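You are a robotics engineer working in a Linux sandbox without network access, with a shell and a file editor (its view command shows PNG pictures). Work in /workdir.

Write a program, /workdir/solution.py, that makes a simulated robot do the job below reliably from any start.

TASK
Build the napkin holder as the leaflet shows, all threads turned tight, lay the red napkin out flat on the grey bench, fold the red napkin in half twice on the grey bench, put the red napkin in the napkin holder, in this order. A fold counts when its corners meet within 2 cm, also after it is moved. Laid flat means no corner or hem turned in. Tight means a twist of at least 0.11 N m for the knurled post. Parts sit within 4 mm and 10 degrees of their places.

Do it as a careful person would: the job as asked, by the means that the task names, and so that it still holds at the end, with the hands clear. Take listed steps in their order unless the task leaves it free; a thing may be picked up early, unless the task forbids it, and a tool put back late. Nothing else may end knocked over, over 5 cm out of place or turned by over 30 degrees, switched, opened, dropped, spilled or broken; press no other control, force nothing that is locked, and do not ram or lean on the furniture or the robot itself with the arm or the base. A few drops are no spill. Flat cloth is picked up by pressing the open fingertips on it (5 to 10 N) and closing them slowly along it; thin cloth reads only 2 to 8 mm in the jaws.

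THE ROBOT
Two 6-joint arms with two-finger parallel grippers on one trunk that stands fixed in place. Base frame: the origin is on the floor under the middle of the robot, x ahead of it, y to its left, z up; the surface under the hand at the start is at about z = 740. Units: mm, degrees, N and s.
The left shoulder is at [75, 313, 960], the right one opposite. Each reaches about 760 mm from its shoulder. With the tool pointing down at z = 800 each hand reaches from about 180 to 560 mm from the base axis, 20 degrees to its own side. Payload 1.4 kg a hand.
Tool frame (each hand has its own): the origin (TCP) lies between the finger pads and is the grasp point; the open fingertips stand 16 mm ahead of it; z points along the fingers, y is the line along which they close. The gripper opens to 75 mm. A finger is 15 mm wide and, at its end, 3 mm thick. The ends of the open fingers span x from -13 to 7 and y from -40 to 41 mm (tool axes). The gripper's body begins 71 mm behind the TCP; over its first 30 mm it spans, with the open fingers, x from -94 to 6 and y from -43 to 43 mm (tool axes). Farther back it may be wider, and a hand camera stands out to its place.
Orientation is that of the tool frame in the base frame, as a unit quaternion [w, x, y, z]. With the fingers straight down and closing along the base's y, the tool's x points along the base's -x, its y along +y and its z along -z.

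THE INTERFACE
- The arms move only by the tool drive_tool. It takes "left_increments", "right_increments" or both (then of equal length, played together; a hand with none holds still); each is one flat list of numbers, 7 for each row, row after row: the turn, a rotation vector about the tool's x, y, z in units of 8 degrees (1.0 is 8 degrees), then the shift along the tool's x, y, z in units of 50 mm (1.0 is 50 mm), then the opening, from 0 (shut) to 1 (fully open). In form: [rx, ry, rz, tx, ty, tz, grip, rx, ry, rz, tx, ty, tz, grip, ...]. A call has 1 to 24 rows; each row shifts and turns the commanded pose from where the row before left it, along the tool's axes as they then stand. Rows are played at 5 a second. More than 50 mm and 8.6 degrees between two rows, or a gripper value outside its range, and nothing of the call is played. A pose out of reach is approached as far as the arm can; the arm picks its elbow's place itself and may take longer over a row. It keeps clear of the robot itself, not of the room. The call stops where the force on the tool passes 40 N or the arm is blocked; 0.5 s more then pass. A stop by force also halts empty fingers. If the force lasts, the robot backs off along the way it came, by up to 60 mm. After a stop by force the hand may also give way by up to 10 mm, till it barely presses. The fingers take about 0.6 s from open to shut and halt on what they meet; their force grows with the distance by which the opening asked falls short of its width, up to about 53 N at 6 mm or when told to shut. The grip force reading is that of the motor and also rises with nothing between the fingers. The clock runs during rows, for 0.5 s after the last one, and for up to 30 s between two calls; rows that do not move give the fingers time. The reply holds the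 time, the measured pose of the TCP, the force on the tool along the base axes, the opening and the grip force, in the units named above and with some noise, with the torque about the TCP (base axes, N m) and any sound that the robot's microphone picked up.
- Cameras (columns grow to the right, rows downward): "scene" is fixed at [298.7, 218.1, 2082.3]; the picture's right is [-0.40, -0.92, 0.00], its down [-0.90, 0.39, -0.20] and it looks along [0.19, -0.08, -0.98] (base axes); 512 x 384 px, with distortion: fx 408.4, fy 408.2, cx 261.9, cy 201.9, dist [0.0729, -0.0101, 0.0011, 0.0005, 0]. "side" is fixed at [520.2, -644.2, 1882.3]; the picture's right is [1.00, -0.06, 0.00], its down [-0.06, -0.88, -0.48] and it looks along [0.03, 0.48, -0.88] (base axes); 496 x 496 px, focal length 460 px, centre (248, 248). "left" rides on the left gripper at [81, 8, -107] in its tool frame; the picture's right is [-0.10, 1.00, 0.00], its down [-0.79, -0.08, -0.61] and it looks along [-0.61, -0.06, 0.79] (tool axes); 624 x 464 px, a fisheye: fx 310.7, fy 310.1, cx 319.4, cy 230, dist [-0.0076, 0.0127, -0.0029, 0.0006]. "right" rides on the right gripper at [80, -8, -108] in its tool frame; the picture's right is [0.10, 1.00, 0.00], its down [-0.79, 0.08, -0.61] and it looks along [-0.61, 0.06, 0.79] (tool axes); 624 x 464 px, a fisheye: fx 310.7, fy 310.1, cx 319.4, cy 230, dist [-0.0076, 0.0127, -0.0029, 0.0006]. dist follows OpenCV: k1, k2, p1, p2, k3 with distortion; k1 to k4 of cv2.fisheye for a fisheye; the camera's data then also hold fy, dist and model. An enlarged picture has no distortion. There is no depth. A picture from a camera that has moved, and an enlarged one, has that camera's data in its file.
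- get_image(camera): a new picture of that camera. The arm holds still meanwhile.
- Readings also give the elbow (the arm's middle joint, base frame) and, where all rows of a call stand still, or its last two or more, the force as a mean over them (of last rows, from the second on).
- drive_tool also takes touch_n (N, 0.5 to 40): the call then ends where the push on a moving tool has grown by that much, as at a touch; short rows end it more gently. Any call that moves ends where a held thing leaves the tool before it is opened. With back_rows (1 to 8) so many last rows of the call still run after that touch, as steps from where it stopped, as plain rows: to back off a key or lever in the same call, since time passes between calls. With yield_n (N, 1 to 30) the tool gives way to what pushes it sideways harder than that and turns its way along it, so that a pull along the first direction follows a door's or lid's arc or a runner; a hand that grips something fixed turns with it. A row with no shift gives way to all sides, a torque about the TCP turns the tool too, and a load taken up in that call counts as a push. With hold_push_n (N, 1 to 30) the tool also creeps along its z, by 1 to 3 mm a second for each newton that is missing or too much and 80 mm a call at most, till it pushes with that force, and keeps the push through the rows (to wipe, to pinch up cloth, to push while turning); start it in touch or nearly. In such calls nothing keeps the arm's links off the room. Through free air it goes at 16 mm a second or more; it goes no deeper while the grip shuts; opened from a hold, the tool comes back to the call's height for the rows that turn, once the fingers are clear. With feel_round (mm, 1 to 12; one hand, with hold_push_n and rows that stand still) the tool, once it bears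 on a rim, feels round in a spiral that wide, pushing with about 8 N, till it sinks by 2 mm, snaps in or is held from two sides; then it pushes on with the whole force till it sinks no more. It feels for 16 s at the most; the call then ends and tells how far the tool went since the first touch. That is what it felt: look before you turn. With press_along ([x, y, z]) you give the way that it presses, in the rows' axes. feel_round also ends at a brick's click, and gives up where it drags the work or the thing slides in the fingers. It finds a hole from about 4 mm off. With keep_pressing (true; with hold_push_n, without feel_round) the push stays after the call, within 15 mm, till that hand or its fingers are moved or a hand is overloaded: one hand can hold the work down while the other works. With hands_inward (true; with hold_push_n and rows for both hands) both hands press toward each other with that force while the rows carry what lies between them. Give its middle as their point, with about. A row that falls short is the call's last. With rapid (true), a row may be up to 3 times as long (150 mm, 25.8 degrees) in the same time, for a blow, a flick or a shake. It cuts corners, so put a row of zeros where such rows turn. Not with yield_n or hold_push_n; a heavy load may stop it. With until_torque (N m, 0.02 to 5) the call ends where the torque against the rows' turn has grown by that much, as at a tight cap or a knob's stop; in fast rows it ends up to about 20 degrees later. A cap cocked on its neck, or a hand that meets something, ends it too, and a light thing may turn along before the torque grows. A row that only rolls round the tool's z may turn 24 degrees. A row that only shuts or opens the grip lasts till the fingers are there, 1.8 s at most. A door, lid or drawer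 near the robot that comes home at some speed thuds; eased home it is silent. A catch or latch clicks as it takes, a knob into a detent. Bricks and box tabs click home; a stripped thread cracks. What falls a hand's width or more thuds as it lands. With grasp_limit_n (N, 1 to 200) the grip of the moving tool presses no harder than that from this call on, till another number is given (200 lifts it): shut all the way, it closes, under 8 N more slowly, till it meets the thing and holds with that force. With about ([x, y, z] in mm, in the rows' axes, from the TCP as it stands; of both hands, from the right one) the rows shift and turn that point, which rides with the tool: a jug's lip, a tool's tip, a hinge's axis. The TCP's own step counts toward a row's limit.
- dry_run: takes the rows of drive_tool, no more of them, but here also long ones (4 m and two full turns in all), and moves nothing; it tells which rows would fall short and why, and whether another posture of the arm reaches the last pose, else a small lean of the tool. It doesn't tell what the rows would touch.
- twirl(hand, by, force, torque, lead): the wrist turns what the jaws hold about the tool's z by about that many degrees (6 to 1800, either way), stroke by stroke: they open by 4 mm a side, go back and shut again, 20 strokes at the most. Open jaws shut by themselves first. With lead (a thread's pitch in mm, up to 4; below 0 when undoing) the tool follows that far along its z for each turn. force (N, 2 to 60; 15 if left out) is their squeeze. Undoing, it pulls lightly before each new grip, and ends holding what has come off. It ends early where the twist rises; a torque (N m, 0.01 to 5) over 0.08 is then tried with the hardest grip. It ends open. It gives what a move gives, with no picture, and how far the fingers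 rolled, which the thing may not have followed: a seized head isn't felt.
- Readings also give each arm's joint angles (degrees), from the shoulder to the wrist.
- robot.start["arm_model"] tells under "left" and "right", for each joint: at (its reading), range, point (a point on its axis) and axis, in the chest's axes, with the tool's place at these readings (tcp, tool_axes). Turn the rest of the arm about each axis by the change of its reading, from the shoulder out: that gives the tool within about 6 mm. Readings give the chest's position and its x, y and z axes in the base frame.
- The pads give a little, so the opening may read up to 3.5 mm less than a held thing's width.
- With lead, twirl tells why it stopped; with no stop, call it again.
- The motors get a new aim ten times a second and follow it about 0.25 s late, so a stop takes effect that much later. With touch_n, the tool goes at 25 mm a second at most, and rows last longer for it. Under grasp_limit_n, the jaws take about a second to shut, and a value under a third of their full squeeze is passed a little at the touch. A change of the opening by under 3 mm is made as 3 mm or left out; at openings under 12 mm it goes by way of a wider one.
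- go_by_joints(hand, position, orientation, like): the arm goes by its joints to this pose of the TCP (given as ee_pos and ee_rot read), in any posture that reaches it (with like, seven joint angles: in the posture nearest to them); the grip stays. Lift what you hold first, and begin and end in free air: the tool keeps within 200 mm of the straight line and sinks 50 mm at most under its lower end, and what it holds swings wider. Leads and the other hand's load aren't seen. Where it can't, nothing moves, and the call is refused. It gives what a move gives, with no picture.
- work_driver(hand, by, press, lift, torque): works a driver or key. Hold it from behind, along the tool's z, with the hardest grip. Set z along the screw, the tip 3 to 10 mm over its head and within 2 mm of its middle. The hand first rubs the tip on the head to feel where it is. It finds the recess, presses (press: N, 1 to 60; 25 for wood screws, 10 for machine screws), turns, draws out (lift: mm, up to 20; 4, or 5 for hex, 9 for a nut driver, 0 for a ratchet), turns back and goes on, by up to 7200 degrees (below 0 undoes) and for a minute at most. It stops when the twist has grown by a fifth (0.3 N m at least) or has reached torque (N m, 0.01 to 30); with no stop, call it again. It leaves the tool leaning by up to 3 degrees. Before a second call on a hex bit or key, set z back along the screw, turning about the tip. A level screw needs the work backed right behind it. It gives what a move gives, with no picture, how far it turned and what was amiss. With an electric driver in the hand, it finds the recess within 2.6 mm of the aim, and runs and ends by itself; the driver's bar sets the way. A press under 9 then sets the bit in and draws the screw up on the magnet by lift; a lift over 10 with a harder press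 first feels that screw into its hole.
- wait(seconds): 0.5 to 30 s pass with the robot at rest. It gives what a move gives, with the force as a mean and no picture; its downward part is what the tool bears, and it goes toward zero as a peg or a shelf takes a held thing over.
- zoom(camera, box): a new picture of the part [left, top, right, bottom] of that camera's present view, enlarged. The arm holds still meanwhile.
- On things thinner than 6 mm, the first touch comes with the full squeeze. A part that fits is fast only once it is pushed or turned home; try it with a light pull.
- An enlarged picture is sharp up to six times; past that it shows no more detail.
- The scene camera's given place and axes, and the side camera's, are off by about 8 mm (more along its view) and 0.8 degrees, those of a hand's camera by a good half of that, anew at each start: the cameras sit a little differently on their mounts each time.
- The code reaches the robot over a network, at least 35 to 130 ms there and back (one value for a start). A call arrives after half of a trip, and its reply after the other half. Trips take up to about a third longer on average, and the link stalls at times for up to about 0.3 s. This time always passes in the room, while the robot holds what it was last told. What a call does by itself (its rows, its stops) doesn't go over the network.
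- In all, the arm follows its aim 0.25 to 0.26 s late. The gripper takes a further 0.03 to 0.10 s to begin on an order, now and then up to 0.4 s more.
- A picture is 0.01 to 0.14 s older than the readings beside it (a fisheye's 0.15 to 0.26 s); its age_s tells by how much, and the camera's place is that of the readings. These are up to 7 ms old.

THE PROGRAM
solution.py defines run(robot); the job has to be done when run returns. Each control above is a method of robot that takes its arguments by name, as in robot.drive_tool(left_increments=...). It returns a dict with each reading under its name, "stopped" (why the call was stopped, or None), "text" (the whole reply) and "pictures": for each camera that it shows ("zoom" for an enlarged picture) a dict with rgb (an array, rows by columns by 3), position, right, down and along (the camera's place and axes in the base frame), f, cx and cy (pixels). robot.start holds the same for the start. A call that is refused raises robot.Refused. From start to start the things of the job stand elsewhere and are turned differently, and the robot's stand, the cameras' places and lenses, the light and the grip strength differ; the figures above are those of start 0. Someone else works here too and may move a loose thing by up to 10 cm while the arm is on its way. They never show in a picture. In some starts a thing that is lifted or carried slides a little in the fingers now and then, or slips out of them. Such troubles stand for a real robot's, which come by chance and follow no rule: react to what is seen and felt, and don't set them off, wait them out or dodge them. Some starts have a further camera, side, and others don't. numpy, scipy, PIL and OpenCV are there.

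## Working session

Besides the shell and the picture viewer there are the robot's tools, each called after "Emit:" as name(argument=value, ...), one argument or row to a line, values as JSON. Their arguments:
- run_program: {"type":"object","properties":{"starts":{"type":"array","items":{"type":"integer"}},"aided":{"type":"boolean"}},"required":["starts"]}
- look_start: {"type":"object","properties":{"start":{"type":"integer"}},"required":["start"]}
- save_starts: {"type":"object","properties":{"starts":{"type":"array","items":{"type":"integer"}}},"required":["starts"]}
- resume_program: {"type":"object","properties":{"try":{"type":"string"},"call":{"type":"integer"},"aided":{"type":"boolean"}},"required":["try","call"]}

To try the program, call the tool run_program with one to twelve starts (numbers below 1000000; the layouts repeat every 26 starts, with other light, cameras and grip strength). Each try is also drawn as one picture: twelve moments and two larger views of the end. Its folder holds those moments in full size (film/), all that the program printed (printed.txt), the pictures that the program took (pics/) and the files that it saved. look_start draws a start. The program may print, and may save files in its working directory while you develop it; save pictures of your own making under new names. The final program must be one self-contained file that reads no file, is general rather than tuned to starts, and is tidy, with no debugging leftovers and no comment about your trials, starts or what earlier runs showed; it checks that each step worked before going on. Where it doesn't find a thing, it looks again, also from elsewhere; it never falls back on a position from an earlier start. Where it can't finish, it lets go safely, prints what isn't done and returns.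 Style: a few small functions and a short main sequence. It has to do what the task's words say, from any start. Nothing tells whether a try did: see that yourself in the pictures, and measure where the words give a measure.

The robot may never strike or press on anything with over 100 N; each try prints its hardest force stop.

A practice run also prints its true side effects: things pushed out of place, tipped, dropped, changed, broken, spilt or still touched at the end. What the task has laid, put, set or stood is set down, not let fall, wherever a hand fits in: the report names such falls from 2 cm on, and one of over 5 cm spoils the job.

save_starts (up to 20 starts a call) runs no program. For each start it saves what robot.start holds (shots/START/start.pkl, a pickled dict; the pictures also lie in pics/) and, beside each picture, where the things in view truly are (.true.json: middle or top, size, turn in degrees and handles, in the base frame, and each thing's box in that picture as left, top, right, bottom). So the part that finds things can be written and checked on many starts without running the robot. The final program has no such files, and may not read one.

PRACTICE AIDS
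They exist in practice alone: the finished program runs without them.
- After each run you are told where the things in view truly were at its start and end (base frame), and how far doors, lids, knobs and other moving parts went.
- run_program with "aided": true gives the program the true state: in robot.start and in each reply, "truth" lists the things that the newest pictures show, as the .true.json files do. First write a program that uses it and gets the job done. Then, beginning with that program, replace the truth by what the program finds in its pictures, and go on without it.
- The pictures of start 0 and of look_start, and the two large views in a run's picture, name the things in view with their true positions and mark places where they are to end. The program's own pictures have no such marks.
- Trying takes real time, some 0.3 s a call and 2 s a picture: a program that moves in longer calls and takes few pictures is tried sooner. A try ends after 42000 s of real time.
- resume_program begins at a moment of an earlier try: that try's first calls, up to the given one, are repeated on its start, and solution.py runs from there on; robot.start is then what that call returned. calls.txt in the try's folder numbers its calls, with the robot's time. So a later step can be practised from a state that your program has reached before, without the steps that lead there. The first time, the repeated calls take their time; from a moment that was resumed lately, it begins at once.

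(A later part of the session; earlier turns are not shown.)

```bash
cd /workdir; cat src/i_napkin.py
```

```text
# ---------------------------------------------------------------- spreading and folding the napkin

MEETING = 20.0  # corners that are nearer to each other meet


def tip_pinches(cloth, tip, inward, neat):
    """The ways to pinch at a tip of the outline, for a ridge that has the cloth on its inward side."""
    pinches = []
    if tip.true > 0.4:
        hem, side = sorted(tip.ways, key=lambda way: way @ inward)
        place, skew = tip.place + (SIDE_INSET + 15 * (tip.angle > CURLED)) * hem + HEM_INSET * side, wrap(heading(side) - heading(inward))
        pinches += [Pinch(place, turn(Z, by)[:2, :2] @ side, abs(by) / 2, skew) for by in (0, 12, -12)]
    spots = tip.place + box(range(-50, 51, 3), range(-50, 51, 3), (0,))[:, :2]
    for by in () if neat else (0, 30, -30, 60, -60, 90):
        closing = turn(Z, by)[:2, :2] @ inward
        depth = np.minimum(*(cloth.read(cloth.depth, spots + s * PINCH_OPENING / 2 * closing) for s in (1, -1)))
        misses = norm(spots - tip.place) + 50 * np.maximum(0, 10 - depth)
        pinches.append(Pinch(spots[misses.argmin()], closing, abs(by) / 8 + misses.min() / 4, exact=False))
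    return sorted(pinches, key=lambda pinch: pinch.cost)


def hem_points(cloth, corner):
    """Places on the hems that run straight from a true corner, as far as the cloth lies flat there; given as tips."""
    for way, inward in (corner.ways, corner.ways[::-1]):
        place = corner.place + 50 * way
        for gone in range(75, 351, 25):
            last, place = place, cloth.edge(place + 25 * way, -inward)
            if norm(place - last) > 26.5 or cloth.squareness(norm(cloth.plan.points[..., :2] - last - 25 * inward) < 45, way) < 0.4:
                break
            way = unit(way + unit(place - last))
            inward = square_to(way) * np.sign(square_to(way) @ inward)
            if gone >= 125:
                yield Tip(place, np.array([-way, inward]), 90, 0.41, 0.2)


def holds(room, cloth):
    """Pairs of tips by which to lift the napkin, with their promise of being neighbouring corners: likely ones, with the cloth to one side of them,
    on the near side, which hung lowest, and wide apart, though not by the whole length of a napkin that lies like a rope."""
    on_hems = [(tip, point) for tip in cloth.tips if tip.true > 0.4 for point in hem_points(cloth, tip)]
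    for a, b in [*itertools.combinations(cloth.tips, 2), *on_hems]:
        span, across = norm(b.place - a.place), square_to(unit(b.place - a.place))
        if 120 < span < NAPKIN + 25:
            bulk, beyond = (cloth.centre - a.place) @ across, max(cloth.read(cloth.depth, np.linspace(a.place, b.place, 20)))
            far, width = max(a.place[0], b.place[0]) - cloth.outline[:, 0].min(), span - 1.5 * max(0, span - 100 - 600 * cloth.share)
            yield 150 * (a.likely + b.likely) + 0.7 * (width - beyond) + 0.4 * abs(bulk) - far / 4 + 10 * room.whims(()), a, b, across * np.sign(bulk)


def rough_drape(room, pinches, inward, corner_side, hand=None):
    """Pull the napkin out away from the robot. If only the hand on one side holds a corner, the hem that trails from it is turned to where both reach it."""
    for side in dict.fromkeys((corner_side, 0)):
        middle = free_place(room, (280, NAPKIN + 50 - 70 * abs(side)), heading(room.bench[:, 0]) + 180 + 18 * side, (400, 30), 25 * abs(side))
        drape = Drape(room, pinches, inward, middle @ shift(-140, -15 * side), ROUGH_PULL, NAPKIN + 5).plan(hand)
        if drape.grips:
            break
    return drape


def plan_unfolding(room, cloth, folds):
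    """Lift a folded napkin by the far corners of its top layer, with pinches too shallow for the layers below."""
    outward, aside = cloth.side(X[:2])[0], cloth.side(Y[:2])[0]
    pinches = [[Pinch(cloth.corner(outward + way) - 36 * outward - 20 * way, -outward, opening=36, press=10)] for way in (aside, -aside)]
    drape = rough_drape(room, pinches, -outward, round(folds.opened @ aside))
    return drape if drape.grips else None


def plan_spread(room, cloth, lays):
    """The most promising lift. Held by two true corners, the napkin is pulled toward the robot and should come to lie flat; if it nearly does
    after so many `lays`, that is done again. Else it is pulled away, which leaves the corners that hung lowest near at hand."""
    toward = free_place(room, (NAPKIN, NAPKIN), heading(room.bench[:, 0]), (410, 20)) @ shift(HEM_INSET + (PINCH_OPENING - NAPKIN) / 2)
    best = (-np.inf, None)
    for promise, a, b, inward in sorted(holds(room, cloth), key=lambda hold: -hold[0])[:40]:
        span, side = norm(b.place - a.place), np.sign((a.place[1] - b.place[1]) * np.fix((a.likely - b.likely) / 0.15))
        fit = lays < 2 and cloth.share > 0.8 and span > NAPKIN - 20 if lays else min(a.true, b.true) > (0.42 if span > 280 else 0.75)
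        for neat in (True, False)[not (fit and inward[0] > 0):]:
            if promise + 100 * neat - 15 > best[0]:
                pinches = [tip_pinches(cloth, tip, inward, neat and tip.true > 0.4) for tip in (a, b)]
                drape = Drape(room, pinches, inward, toward, HEM_PULL, NAPKIN + 5).plan() if neat else rough_drape(room, pinches, -inward * np.sign(inward[0]), side)
                print("   hold", a.place.round(), b.place.round(), round(a.true, 2), round(b.true, 2), round(promise), round(heading(inward)), neat, drape.cost)
                best = max(best, (promise + 100 * neat - drape.cost, drape), key=lambda choice: choice[0])
    for tip in sorted(cloth.tips, key=lambda tip: tip.angle - 100 * tip.true + 10 * room.whims(())):
        for hand in room.rig.hands if best[1] is None else ():
            drape = rough_drape(room, [tip_pinches(cloth, tip, unit(cloth.centre - tip.place), False)], -X[:2], 0, hand)
            best = max(best, (-drape.cost, drape), key=lambda choice: choice[0])
    require(best[1], "no part of the napkin is within reach")
    return best[1]


def plan_smoothing(room, cloth, hem_first):
    """Pull two corners of a nearly flat napkin apart: the near ones if their hem is slack, or the ends of a diagonal that falls short."""
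    frame = cloth.rectangle()[0]
    corners = np.array([cloth.corner(frame[:2, :2] @ signs) for signs in ((1, 1), (-1, -1), (1, -1), (-1, 1))])
    a, b = corners[corners[:, 0].argsort()[:2]]
    slides = []
    if hem_first and 300 < norm(b - a) and (cloth.bow(a, b) > 9 or norm(b - a) < NAPKIN - 14):
        inward = square_to(unit(b - a)) * np.sign(square_to(b - a)[0])
        spots = np.array([cloth.edge(spot, -inward) + 10 * inward for spot in (a + 22 * unit(b - a), b - 22 * unit(b - a))])
        slides.append(Slide(room, spots, widest=NAPKIN - 30))
    for a, b in sorted(corners.reshape(2, 2, 2), key=lambda ends: norm(ends[1] - ends[0])):
        if 440 < norm(b - a) < DIAGONAL - 8:
            slides.append(Slide(room, np.array([a, b]) + np.outer((22, -22), unit(b - a)), widest=DIAGONAL - 40))
    return next((slide for slide in slides if slide.plan().grips), None)


def plan_ironing(room, cloth, tip):
    iron = min((Iron(room, cloth, tip).plan(hand) for hand in room.rig.hands), key=lambda iron: iron.cost)
    return iron if iron.grips else None


def is_flat(cloth, leeway=0.0):
    """Whether the napkin lies flat with no corner or hem turned in."""
    corners = np.array([tip.place for tip in cloth.tips if tip.true > 0.2 * 0.5 ** leeway and tip.angle < CURLED + leeway])
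    return len(corners) == 4 and cloth.share > 0.95 - leeway / 300 and all(
        norm(b - a) > NAPKIN - 19 - leeway / 2 and cloth.bow(a, b) < 12 + leeway for a, b in zip(corners, np.roll(corners, 1, 0)))


def middle_pinches(cloth, across, insets):
    """Pinches on the napkin's middle line, just inside the edges that lie in a direction and against it."""
    across, middle, half = cloth.side(across)
    along, steps, pinches, stripes = square_to(across) * np.sign(square_to(across)[0]), np.arange(-225, 226), [], []
    for outward, inset in zip((across, -across), insets):
        edge = middle + half * outward
        covered = cloth.read(cloth.mask, strip(edge, along, steps, np.arange(15, 45, 3)[:, None] * -outward)).mean(1)
        place = cloth.edge(edge + along * (covered @ steps) / covered.sum(), outward) - inset * outward
        pinches.append(place)
        stripes.append(stripe_wave(cloth.read(cloth.red, strip(place, along, steps[150:300], np.arange(8, 24, 2)[:, None] * -outward)), steps[150:300]))
    askew = wave_shift(stripes[0] / stripes[1]) / 2
    return [Pinch(place + by * along, along, even=True, tilt=0.0) for place, by in zip(pinches, (askew, -askew))]


def fold_drape(room, pinches, places, stretch):
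    """Lift the napkin by its middle line, so that the halves hang side by side, and pull them out together near one of the places."""
    span = norm(pinches[0].place - pinches[1].place)
    for wanted in places:
        middle = free_place(room, (NAPKIN / 2, span + 55), heading(room.bench[:, 0]), wanted)
        drape = Drape(room, [[pinch] for pinch in pinches], middle[:2, 0], middle @ shift(PINCH_OPENING / 2 - NAPKIN / 4), FOLD_PULL, span + stretch).plan()
        if drape.grips:
            break
    return drape


def plan_first_fold(room, cloth):
    expect(cloth.share > 0.9, "the napkin does not lie flat")
    return fold_drape(room, middle_pinches(cloth, Y[:2], (SIDE_INSET, SIDE_INSET)), ((390, 10), (450, 10)), 8)


class Folds:
    """How the folded napkin lies: `opened` points to the open edge of its first fold, and `inward` away from the crease of its last."""

    def __init__(self, flat, fold):
        self.flat, self.first, self.opened = flat, fold.start[:2, 0], fold.start[:2, 0]
        self.follow(fold)

    def follow(self, move):
        self.opened, self.inward = move.turned(self.opened), move.turned(move.start[:2, 0])

    def brim(self, cloth, way, aside=0.0):
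        """How far lower layers stick out beyond the top layer's hem that lies in a direction."""
        was = turn(Z, heading(way) - heading(self.opened))[:2, :2] @ self.first
        return cloth.margin(way, aside) - FIRST_STRIPE - UNEVEN * np.sign(self.flat.margin(was) - self.flat.margin(-was))

    def check_first(self, cloth):
        print("   strip", cloth.rectangle()[1], np.array([self.brim(cloth, self.opened, aside) for aside in (150, 0, -150)] + [self.brim(cloth, s * square_to(self.opened), -62 * s) for s in (1, -1)]))
        expect(np.abs(cloth.rectangle()[1] - (NAPKIN / 2 + 5, NAPKIN)).max() < 14 and max(self.brim(cloth, self.opened, aside) for aside in (150, -150)) < MEETING - 2,
               "the corners of the first fold do not meet")

    def gap(self, cloth):
        """About how far the corners of the twice folded napkin are apart. Those that are hidden show by the size and shape of the outline."""
        (inward, middle, length), (opened, _, width) = cloth.side(self.inward), cloth.side(self.opened)
        aside, fill = 62 * square_to(inward) @ opened, cloth.share * NAPKIN ** 2 / (4 * length * width)
        signs = [1.75 * abs(2 * length - 187), 1.5 * (2 * width - 188), 4 * (188 - 2 * width), 445 * (0.985 - fill), 2.1 * self.brim(cloth, inward, aside),
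                 2.1 * self.brim(cloth, opened, -aside), 2 * norm(cloth.outline - middle - length * inward - width * opened).min(), 60 * min(1, 1 - cloth.order())]
        print("   signs", np.round(signs))
        return max(signs)


def plan_tweak(room, cloth, folds):
    opened, middle, half = cloth.side(folds.opened)
    places = [cloth.edge(middle - half * opened + aside * square_to(opened), -opened) + 45 * opened for aside in (115, -115)]
    return Tweak(room, [Pinch(place, opened, opening=34, press=9, tilt=0.5, drift=0.8) for place in places]).plan()


def second_drape(room, brim, closed):
    pinches = brim._replace(opening=48, tilt=-0.6, brim=True, leans=(20, 27)), closed._replace(opening=48, tilt=-0.6)
    return fold_drape(room, pinches, ((410, 140), (410, 90), (450, 110), (420, 10), (450, 10)), 0)


def plan_turn(room, cloth, folds):
    """Turn the once folded napkin on the bench, so that both hands reach the middle of its long edges."""
    opened, middle, _ = cloth.side(folds.opened)
    start, best = flat_pose(*middle, heading(opened), CLOTH_Z), (np.inf, None)
    x, y = np.clip((65, 85) + 15 * room.whims(2), (20, 55), (70, 130))
    rim = carry(start, box((-NAPKIN / 4, NAPKIN / 4), np.linspace(-NAPKIN / 2, NAPKIN / 2, 9), (0,)))
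    for by, aside in itertools.product((-100, -112, 100, 112), (5, 35)):
        end = free_place(room, (NAPKIN / 2, NAPKIN), heading(-room.bench[:, 0]) + by, (400, aside), 56)
        fold = second_drape(room, *(Pinch(carry(end, (x, 0, 0))[:2], end[:2, 1]) for x in (NAPKIN / 4 - 6, 10 - NAPKIN / 4)))
        if fold.cost + 6 < best[0]:
            slide = Slide(room, carry(start, np.outer((1, -1), (np.sign(by) * x, y, 0)))[:, :2], end @ inv(start)).plan()
            brush = max(0, -min(bench_room(room, carry(stop @ inv(slide.start), rim), 80).min() for stop in slide.stops))
            print("   turn", by, at(end), slide.cost, fold.cost, brush)
            best = min(best, (slide.cost / 2 + fold.cost + brush + 2 * room.whims(()), slide), key=lambda choice: choice[0])
    require(best[1], "the folded napkin cannot be turned")
    return best[1]


def plan_second_fold(room, cloth, folds):
    return second_drape(room, *middle_pinches(cloth, folds.opened, (np.clip(folds.brim(cloth, folds.opened) - 2, 7.5, 9), 10)))


def crease_pinches(cloth, folds):
    """At both ends of the second fold."""
    (inward, middle, length), (opened, _, half), pinches = cloth.side(folds.inward), cloth.side(folds.opened), []
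    for outward, inset in ((opened, 9), (-opened, 16)):
        corner = middle - length * inward + half * outward
        crease, edge = cloth.edge(corner - 25 * outward, -inward), cloth.edge(corner + 30 * inward, outward)
        pinches.append(Pinch(crease + ((edge - crease) @ outward - inset) * outward, -inward, opening=30, press=3))
    return pinches


def plan_scoop(room, pinches, ends, pull):
    """The first of the given ends that the hands reach, with the fingers as flat as the holder's parts let them be."""
    scoops = (Scoop(room, pinches, end, pull, roll).plan() for roll in (28, 20, 15, 11)[room.mishaps % 3 // 2:] for end in ends)
    return next((scoop for scoop in scoops if scoop.grips), None)


def plan_relay(room, pinches):
    """Lift the folded napkin by its second fold, and pull it out afresh on the bench."""
    size, places = (NAPKIN / 2, norm(pinches[0].place - pinches[1].place) + 55), ((410, 120), (400, 60), (450, 10), (420, -100))
    return plan_scoop(room, pinches, [free_place(room, size, heading(room.bench[:, 0]), place) @ shift(12 - NAPKIN / 4) for place in places], RELAY_PULL)


def plan_stow(room, pinches):
    """Lift the folded napkin by its second fold, and pull it out in the holder."""
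    ahead = max((room.holder @ turn(Z, yaw) for yaw in (0, 90, 180, 270)), key=lambda frame: frame[0, 0])
    return plan_scoop(room, pinches, [ahead @ turn(Z, by) @ shift(-back, 0, HOLDER_TOP + 2) for by in (0, 8, -8) for back in (63, 72)], STOW_PULL)


def central(room, holder):
    """Up to 3, how well both hands can lay the napkin in the holder at this pose."""
    return 3 - max(0, norm(np.r_[at(holder)[:2] - (418, -165), 2 * ((heading(holder[:3, 0]) + 45) % 90 - 45)]) - 20) / 200


def move_holder(room, cloth, rating):
    """Drag the holder, keeping it clear of the napkin."""
    frame, size = cloth.rectangle()
    room.heap = [Block(frame, (*size / 2, 0), 30)]
    try:
        drag_holder(room, rating, rating(room, room.holder) + 0.05)
    finally:
        room.heap = []


# ---------------------------------------------------------------- the job

PATIENCE = 5000.0  # s of the robot's time, after which the napkin is not spread anew


def let_go_and_look(room):
    """After a mishap with the napkin: leave it, and see where the holder and the board stand."""
    let_go(room.rig, dict.fromkeys(room.rig.hands, PINCH_OPENING), 30)
    relocate_boards(room)


def next_spreading(room, cloth, moves):
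    """The move that is due after the moves so far, and its letter: r for a rough pull, h for one by a hem, s for a smoothing, i for an ironing."""
    lays, lately = moves.rpartition("r")[2].count("h"), moves[len(moves.rstrip("si")):]
    curls, irons, smoothings = [tip for tip in cloth.tips if tip.true > 0.4 and tip.angle > CURLED], lately.count("i"), lately.count("s")
    if curls and irons < 2 and cloth.share > 0.6 and (iron := plan_ironing(room, cloth, curls[-irons])):
        return iron, "i"
    if curls and cloth.share > 0.85:
        lays = 2
    elif (lays or cloth.share > 0.9) and cloth.share > (0.7, 0.7, 0.88, 0.93, 2)[smoothings] and not is_flat(cloth):
        if slide := plan_smoothing(room, cloth, smoothings in (0, 3)):
            return slide, "s"
    drape = plan_spread(room, cloth, lays)
    return drape, "h" if drape.pull is HEM_PULL else "r"


def spread(room, folds):
    """Lift the napkin and pull it out, and smooth what is nearly flat, till it lies flat where it can be folded. Returns how it lies."""
    moves, drags = "", itertools.count()

    def step():
        nonlocal moves
        cloth = find_napkin(room)
        if is_flat(cloth, np.clip(2 * (moves.count("h") + moves.count("i") - 1), 0, 6)) and plan_first_fold(room, cloth).grips:
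            return cloth
        expect(room.rig.reply["time"] < PATIENCE, "it has taken too long")
        if lane(room, room.holder) < LANE - 40 and not in_holder(room, cloth.outline).any() and next(drags) < 2:
            return move_holder(room, cloth, roomy)
        unfolding = folds and not moves and cloth.share < 0.55 and plan_unfolding(room, cloth, folds)
        move, letter = (unfolding, "r") if unfolding else next_spreading(room, cloth, moves)
        moves += letter
        move.play(cloth)
        room.mishaps //= 2
    return persist(room, "lay the napkin out flat", step, lambda: let_go_and_look(room), 12)


def fold_once(room):
    def step():
        cloth = find_napkin(room)
        fold = plan_first_fold(room, cloth)
        fold.play(cloth)
        return fold
    return persist(room, "fold the napkin", step, lambda: let_go_and_look(room), 4)


def next_folding(room, cloth, folds, moves):
    """The move that is due after the moves so far, and its letter: w for a tweak, till the lower hem sticks out far enough to be pinched alone;
    t for a turn, till both hands reach the middle of the long edges; and f for the second fold."""
    folds.check_first(cloth)
    if "t" not in moves and folds.brim(cloth, folds.opened) < 5 - len(moves):
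        return plan_tweak(room, cloth, folds), "w"
    if "t" in moves and (fold := plan_second_fold(room, cloth, folds)).grips:
        return fold, "f"
    return plan_turn(room, cloth, folds), "t"


def fold_again(room, folds):
    moves = ""

    def step():
        nonlocal moves
        cloth = find_napkin(room)
        move, letter = next_folding(room, cloth, folds, moves)
        expect(moves.count(letter) < 3, "the lower hem cannot be pinched")
        move.play(cloth)
        folds.follow(move)
        moves += letter
        return letter == "f"
    persist(room, "fold the napkin again", step, lambda: let_go_and_look(room), 6)


def next_scoop(room, cloth, folds, gap, moves):
    """The scoop that is due after the moves so far, and its letter: s into the holder, r on to the bench."""
    pinches, inside = crease_pinches(cloth, folds), in_holder(room, cloth.centre)
    expect(gap < MEETING + (50 if inside else max(0, 12 - 4 * moves.count("r"))), "the corners of the second fold do not meet")
    if (not moves.endswith("sss") if inside else gap < MEETING) and (scoop := plan_stow(room, pinches)):
        return scoop, "s"
    scoop = plan_relay(room, pinches)
    expect(scoop, "the hands cannot take the folded napkin")
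    return scoop, "r"


def stow(room, folds):
    """Draw the holder near, and put the napkin in it. While its corners only nearly meet, it is lifted and pulled out afresh."""
    moves, drags = "", 0

    def step():
        nonlocal moves, drags
        cloth = find_napkin(room)
        gap, choosy = folds.gap(cloth), moves.count("s") < 3 and room.rig.reply["time"] < PATIENCE
        if gap < MEETING - 3 * choosy and in_holder(room, cloth.outline).all():
            return True
        if gap < MEETING and not in_holder(room, cloth.centre) and central(room, room.holder) < (2.9, 2.8, 2.7, 0)[drags]:
            drags += 1
            return move_holder(room, cloth, central)
        scoop, letter = next_scoop(room, cloth, folds, gap, moves)
        scoop.play(cloth)
        folds.follow(scoop)
        moves, drags, room.mishaps = moves + letter, min(drags, 1), 0
    persist(room, "put the napkin in the holder", step, lambda: let_go_and_look(room), 5)


def serve_napkin(room):
    """A napkin that has come to lie badly is spread and folded afresh."""
    room.heap, room.rig.heard, folds = [], "", None
    for _ in range(20):
        try:
            folds = Folds(spread(room, folds), fold_once(room))
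            fold_again(room, folds)
            return stow(room, folds)
        except Failed as failure:
            expect(room.rig.reply["time"] < PATIENCE, failure)
            print(f"Beginning again with the napkin: {failure}.")
    raise Failed("the napkin does not come to lie folded in the holder")


def clear_hands(room):
    """Set down what the hands still hold, and move them out of the way."""
    for hand in room.rig.hands:
        with contextlib.suppress(Failed):
            if hand.part:
                put_down(room, hand)
        with contextlib.suppress(Failed):
            park(room, hand)


def run(robot):
    room, left = Room(robot), "building the holder, and laying out, folding and stowing the napkin"
    try:
        persist(room, "survey the bench", lambda: survey(room) or True, lambda: park(room, *room.rig.hands), 2)
        build_holder(room)
        left = "laying out, folding and stowing the napkin"
        serve_napkin(room)
        left = "clicking a rail in again"
        expect(room.rig.heard.count("pop") <= room.rig.heard.count("snap"), "it was heard to come loose")
        print("Done: the folded napkin lies in the finished holder.")
    except (Failed, robot.Refused) as failure:
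        print(f"Not done: {left} ({failure}).")
    clear_hands(room)
```

```bash
cd /workdir; cat tests/hooks.py | head -150; cat tests/full0.py; printf 'def run(robot):\n    print("time check")\n' > solution.py
```

```text
CAP = 4500; EXTRA = 3
def tcs(room):
    t = things(room.rig, 'red napkin'); return np.array(t[0]['own_corners']) + room.off if t else np.zeros((4, 3))
def pair_gaps(tc): return sorted(round(float(norm(tc[a] - tc[b]))) for a, b in itertools.combinations(range(4), 2))
def state(room, frame):
    tc = tcs(room); p = carry(inv(frame), tc)
    return f'{pair_gaps(tc)[1]:3d} {pair_gaps(tc)[-1]:3d} x' + ' '.join('%4.0f' % v for v in p[:, 0]) + ' y' + ' '.join('%4.0f' % v for v in p[:, 1]) + ' z' + ' '.join('%3.0f' % v for v in p[:, 2])
def _wrap():
    g = globals(); o = dict(g)
    def find_napkin(room):
        c = o['find_napkin'](room); z = c.view = room.rig.last_zoom; count[0] += 1; c.name = f'n{count[0]:02d}'
        z.truth = things(room.rig, 'red napkin'); z.grey = room.grey; z.off = room.off; z.level = c.level; z.holder = room.holder; keep(z, c.name)
        c.open = z.truth[0]['lies_open'] if z.truth else -1; c.tc = tcs(room); cur['c'] = c
        if 'move' in cur: print('ST laid', state(room, cur['move'].start if isinstance(cur['move'], Tweak) else getattr(cur['move'], 'end', cur['move'].stops[-1])))
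        if story and story[-1][0].isdigit(): return c
        checkpoint(room, c.name); clock(room, f'{c.name} open {c.open} share {c.share:.2f} size {c.rectangle()[1].round()}')
        gp = pair_gaps(c.tc)
        tell(f'{count[0]}:' + (f'{c.share * 100:.0f}%' if not z.truth else f'<{gp[-1]}>' if gp[-1] < 60 else f'({gp[0]},{gp[1]})' if gp[1] < 45 else f'{c.open * 100:.0f}'))
        return c
    def persist(room, what, step, recover, most=10):
        def guarded(f):
            def call():
                hot(room.rig.robot)
                try: return f()
                except Failed as e: tell(f'[{str(e)[:28]}]'); raise
                except Exception as e:
                    print(_tb.format_exc()); tell(f'BUG {e!r}'[:60])
                    raise Mishap('bug')
            return call
        return o['persist'](room, what, guarded(step), guarded(recover), most)
    def build_holder(room):
        o['build_holder'](room); checkpoint(room, 'built'); clock(room, 'built'); tell(f'BUILT{(_tm.time() - cur["t0"]) / 60:.0f}')
    def drag_holder(room, *a):
        tell('drag'); return o['drag_holder'](room, *a)
    def spread(room, folds):
        c = o['spread'](room, folds)
        tell(f'FLAT{(_tm.time() - cur["t0"]) / 60:.0f}'); return c
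    def stow(room, folds):
        o['stow'](room, folds); tell(f'DONE{(_tm.time() - cur["t0"]) / 60:.0f}')
        for _ in range(EXTRA):
            hot(room.rig.robot); c = cur['c']; s = plan_stow(room, crease_pinches(c, folds))
            if not s: tell('noplan'); break
            try: s.play(c); folds.follow(s)
            except Mishap as e: tell(f'[{str(e)[:28]}]'); let_go_and_look(room)
            if folds.gap(find_napkin(room)) > 70: break
    first, gap = Folds.check_first, Folds.gap
    def note(f, c):
        c.view.ways = f.inward, f.opened; c.view.own = [c.margin(w) - f.brim(c, w) for w in (f.opened, square_to(f.opened), -f.opened, -square_to(f.opened))]; keep(c.view, c.name)
    def check_first(f, c):
        note(f, c); tell('b' + ','.join('%.0f' % f.brim(c, f.opened, a) for a in (150, 0, -150))); first(f, c)
    def gapped(f, c):
        note(f, c); g = gap(f, c); tell(f'e{g:.0f}'); return g
    Folds.check_first, Folds.gap = check_first, gapped
    def player(play):
        def wrapped(d, cloth):
            kind = ('STOW' if d.end[2, 3] > 748 else 'R') + f'{d.roll}' * (d.roll < 28) if isinstance(d, Scoop) else {HEM_PULL[0][0]: 'H', ROUGH_PULL[0][0]: 'u' if any(p[1].opening == 36 for p in d.grips.values()) else 'r', FOLD_PULL[0][0]: 'F'}[d.pull[0][0]] if hasattr(d, 'pull') else 'w' if isinstance(d, Tweak) else 'i' if isinstance(d, Iron) else 's' if d.widest > d.span else 'T'
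            tell(kind + '*' * (len(d.grips) == 1)); cur['move'] = d; print('ST from', state(d.room, d.start), round(d.cost) if d.grips else None, at(d.start).round(), at(d.stops[-1]).round())
            cloth.view.marks = [(p[1].place - 19 * p[1].closing, p[1].place + 19 * p[1].closing) for p in d.grips.values()]; keep(cloth.view, cloth.name)
            return play(d, cloth)
        return wrapped
    Drape.play, Slide.play, Tweak.play, Iron.play = player(Drape.play), player(Slide.play), player(Tweak.play), player(Iron.play)
    g.update(find_napkin=find_napkin, persist=persist, build_holder=build_holder, drag_holder=drag_holder, spread=spread, stow=stow)
_wrap()
def snap(room, name, cams):
    for cam in cams:
        try: v = room.rig.picture(cam) if cam == 'side' else getattr(room.rig, cam).picture()
        except Exception: continue
        cv2.imwrite(f'{cur["c"].name}_{name}_{cam}.jpg', v.rgb[..., ::-1])
def watch_hang(d):
    if d.pull[0][0][1] < 300:
        d.room.rig.robot.get_image(camera='scene'); print('ST hang', state(d.room, d.end @ shift(d.pull[0][0][0], 0, d.pull[0][0][1])), 'stretch', round(d.width - d.span, 1)); snap(d.room, 'hang', ['left'])
def watch_pinch(rig, name):
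    d = cur['move']
    if name != 'before' and isinstance(d, Tweak):
        rig.robot.get_image(camera='scene'); print('ST', name[:4], state(d.room, d.start))
    if isinstance(d, (Tweak, Scoop)) or any(g[1].brim for g in d.grips.values()): snap(d.room, name, [h.name for h in d.grips][:1 + (name == 'shut')])
class Stop(BaseException): pass
_hot = [_tm.time()]; story = []; count = [0]; cur = {}
def hot(robot):
    stops = open('/workdir/stop').read().split() if _os.path.exists('/workdir/stop') else []
    if str(start_no()) in stops or 'all' in stops or _tm.time() - robot.t0 > CAP: raise Stop()
    if _os.path.exists('/workdir/hot.py') and _os.path.getmtime('/workdir/hot.py') != _hot[0]:
        _hot[0] = _os.path.getmtime('/workdir/hot.py'); exec(compile(open('/workdir/hot.py').read(), 'hot.py', 'exec'), globals()); print('[hot]'); return True
_zoom = Rig.zoom
def _zoom2(s, *a, **k):
    s.last_zoom = _zoom(s, *a, **k); return s.last_zoom
Rig.zoom = _zoom2
def tell(s):
    story.append(s); print('STORY', s); open('story.txt', 'w').write(' '.join(story) + f' | {(_tm.time() - cur["t0"]) / 60:.0f}min\n')
_survey = survey
def survey(room):
    _survey(room); robot = room.rig.robot; cur['room'] = room
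    d = [(at(p) - t['centre'])[:2] for n, p in (('napkin holder', room.holder), ('rail board', room.board)) for t in robot.truth if t['name'] == n and 'centre' in t]
    room.off = np.r_[np.mean(d, 0), 0] if d else np.zeros(3); checkpoint(room, 'surveyed'); clock(room, 'surveyed')
_run = run
@guard
def run(robot):
    cur['t0'] = robot.t0
    try: hot(robot); _run(robot)
    except Stop: tell('STOPPED')
    finally: tell('END'); say(open('story.txt').read())
```

Emit:
run_program(
  starts=[0],
  aided=true,
)

```text
start 0: the program ran to its end; ended at 0 s after 0 calls; force stops 0; side effects: none; picture: runs/169_start0/film.png
truly, at the start (base frame, mm): napkin holder middle [537.0, -248.0, 752.0], turned -5.0 degrees; name plate middle [352.0, 384.0, 769.0], turned -74.0 degrees; wire rail middle [519.0, 466.0, 778.0], turned -74.0 degrees; knurled post middle [588.0, 343.0, 751.0], turned -77.0 degrees; wire rail middle [538.0, 399.0, 778.0], turned -74.0 degrees; knurled post middle [347.0, 472.0, 757.0], turned 119.0 degrees; red napkin middle [464.0, 161.0, 760.0], its own corners [[499.0, 186.0, 740.0], [564.0, 106.0, 744.0], [428.0, 88.0, 741.0], [367.0, 278.0, 741.0]], 23% lying open; grey bench top [648.0, 80.0, 740.0], turned -90.0 degrees; napkin holder top [537.0, -248.0, 752.0], turned -5.0 degrees; rail board middle [476.0, 418.0, 755.0], turned -74.0 degrees
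truly, at the end (base frame, mm): napkin holder middle [537.0, -248.0, 752.0], turned -5.0 degrees; name plate middle [352.0, 384.0, 769.0], turned -74.0 degrees; wire rail middle [519.0, 466.0, 778.0], turned -74.0 degrees; knurled post middle [588.0, 343.0, 751.0], turned -77.0 degrees; wire rail middle [538.0, 399.0, 778.0], turned -74.0 degrees; knurled post middle [347.0, 472.0, 757.0], turned 119.0 degrees; red napkin middle [464.0, 161.0, 760.0], its own corners [[499.0, 186.0, 740.0], [564.0, 106.0, 744.0], [428.0, 88.0, 741.0], [367.0, 278.0, 741.0]], 23% lying open; grey bench top [648.0, 80.0, 740.0], turned -90.0 degrees; napkin holder top [537.0, -248.0, 752.0], turned -5.0 degrees; rail board middle [476.0, 418.0, 755.0], turned -74.0 degrees
time check
```

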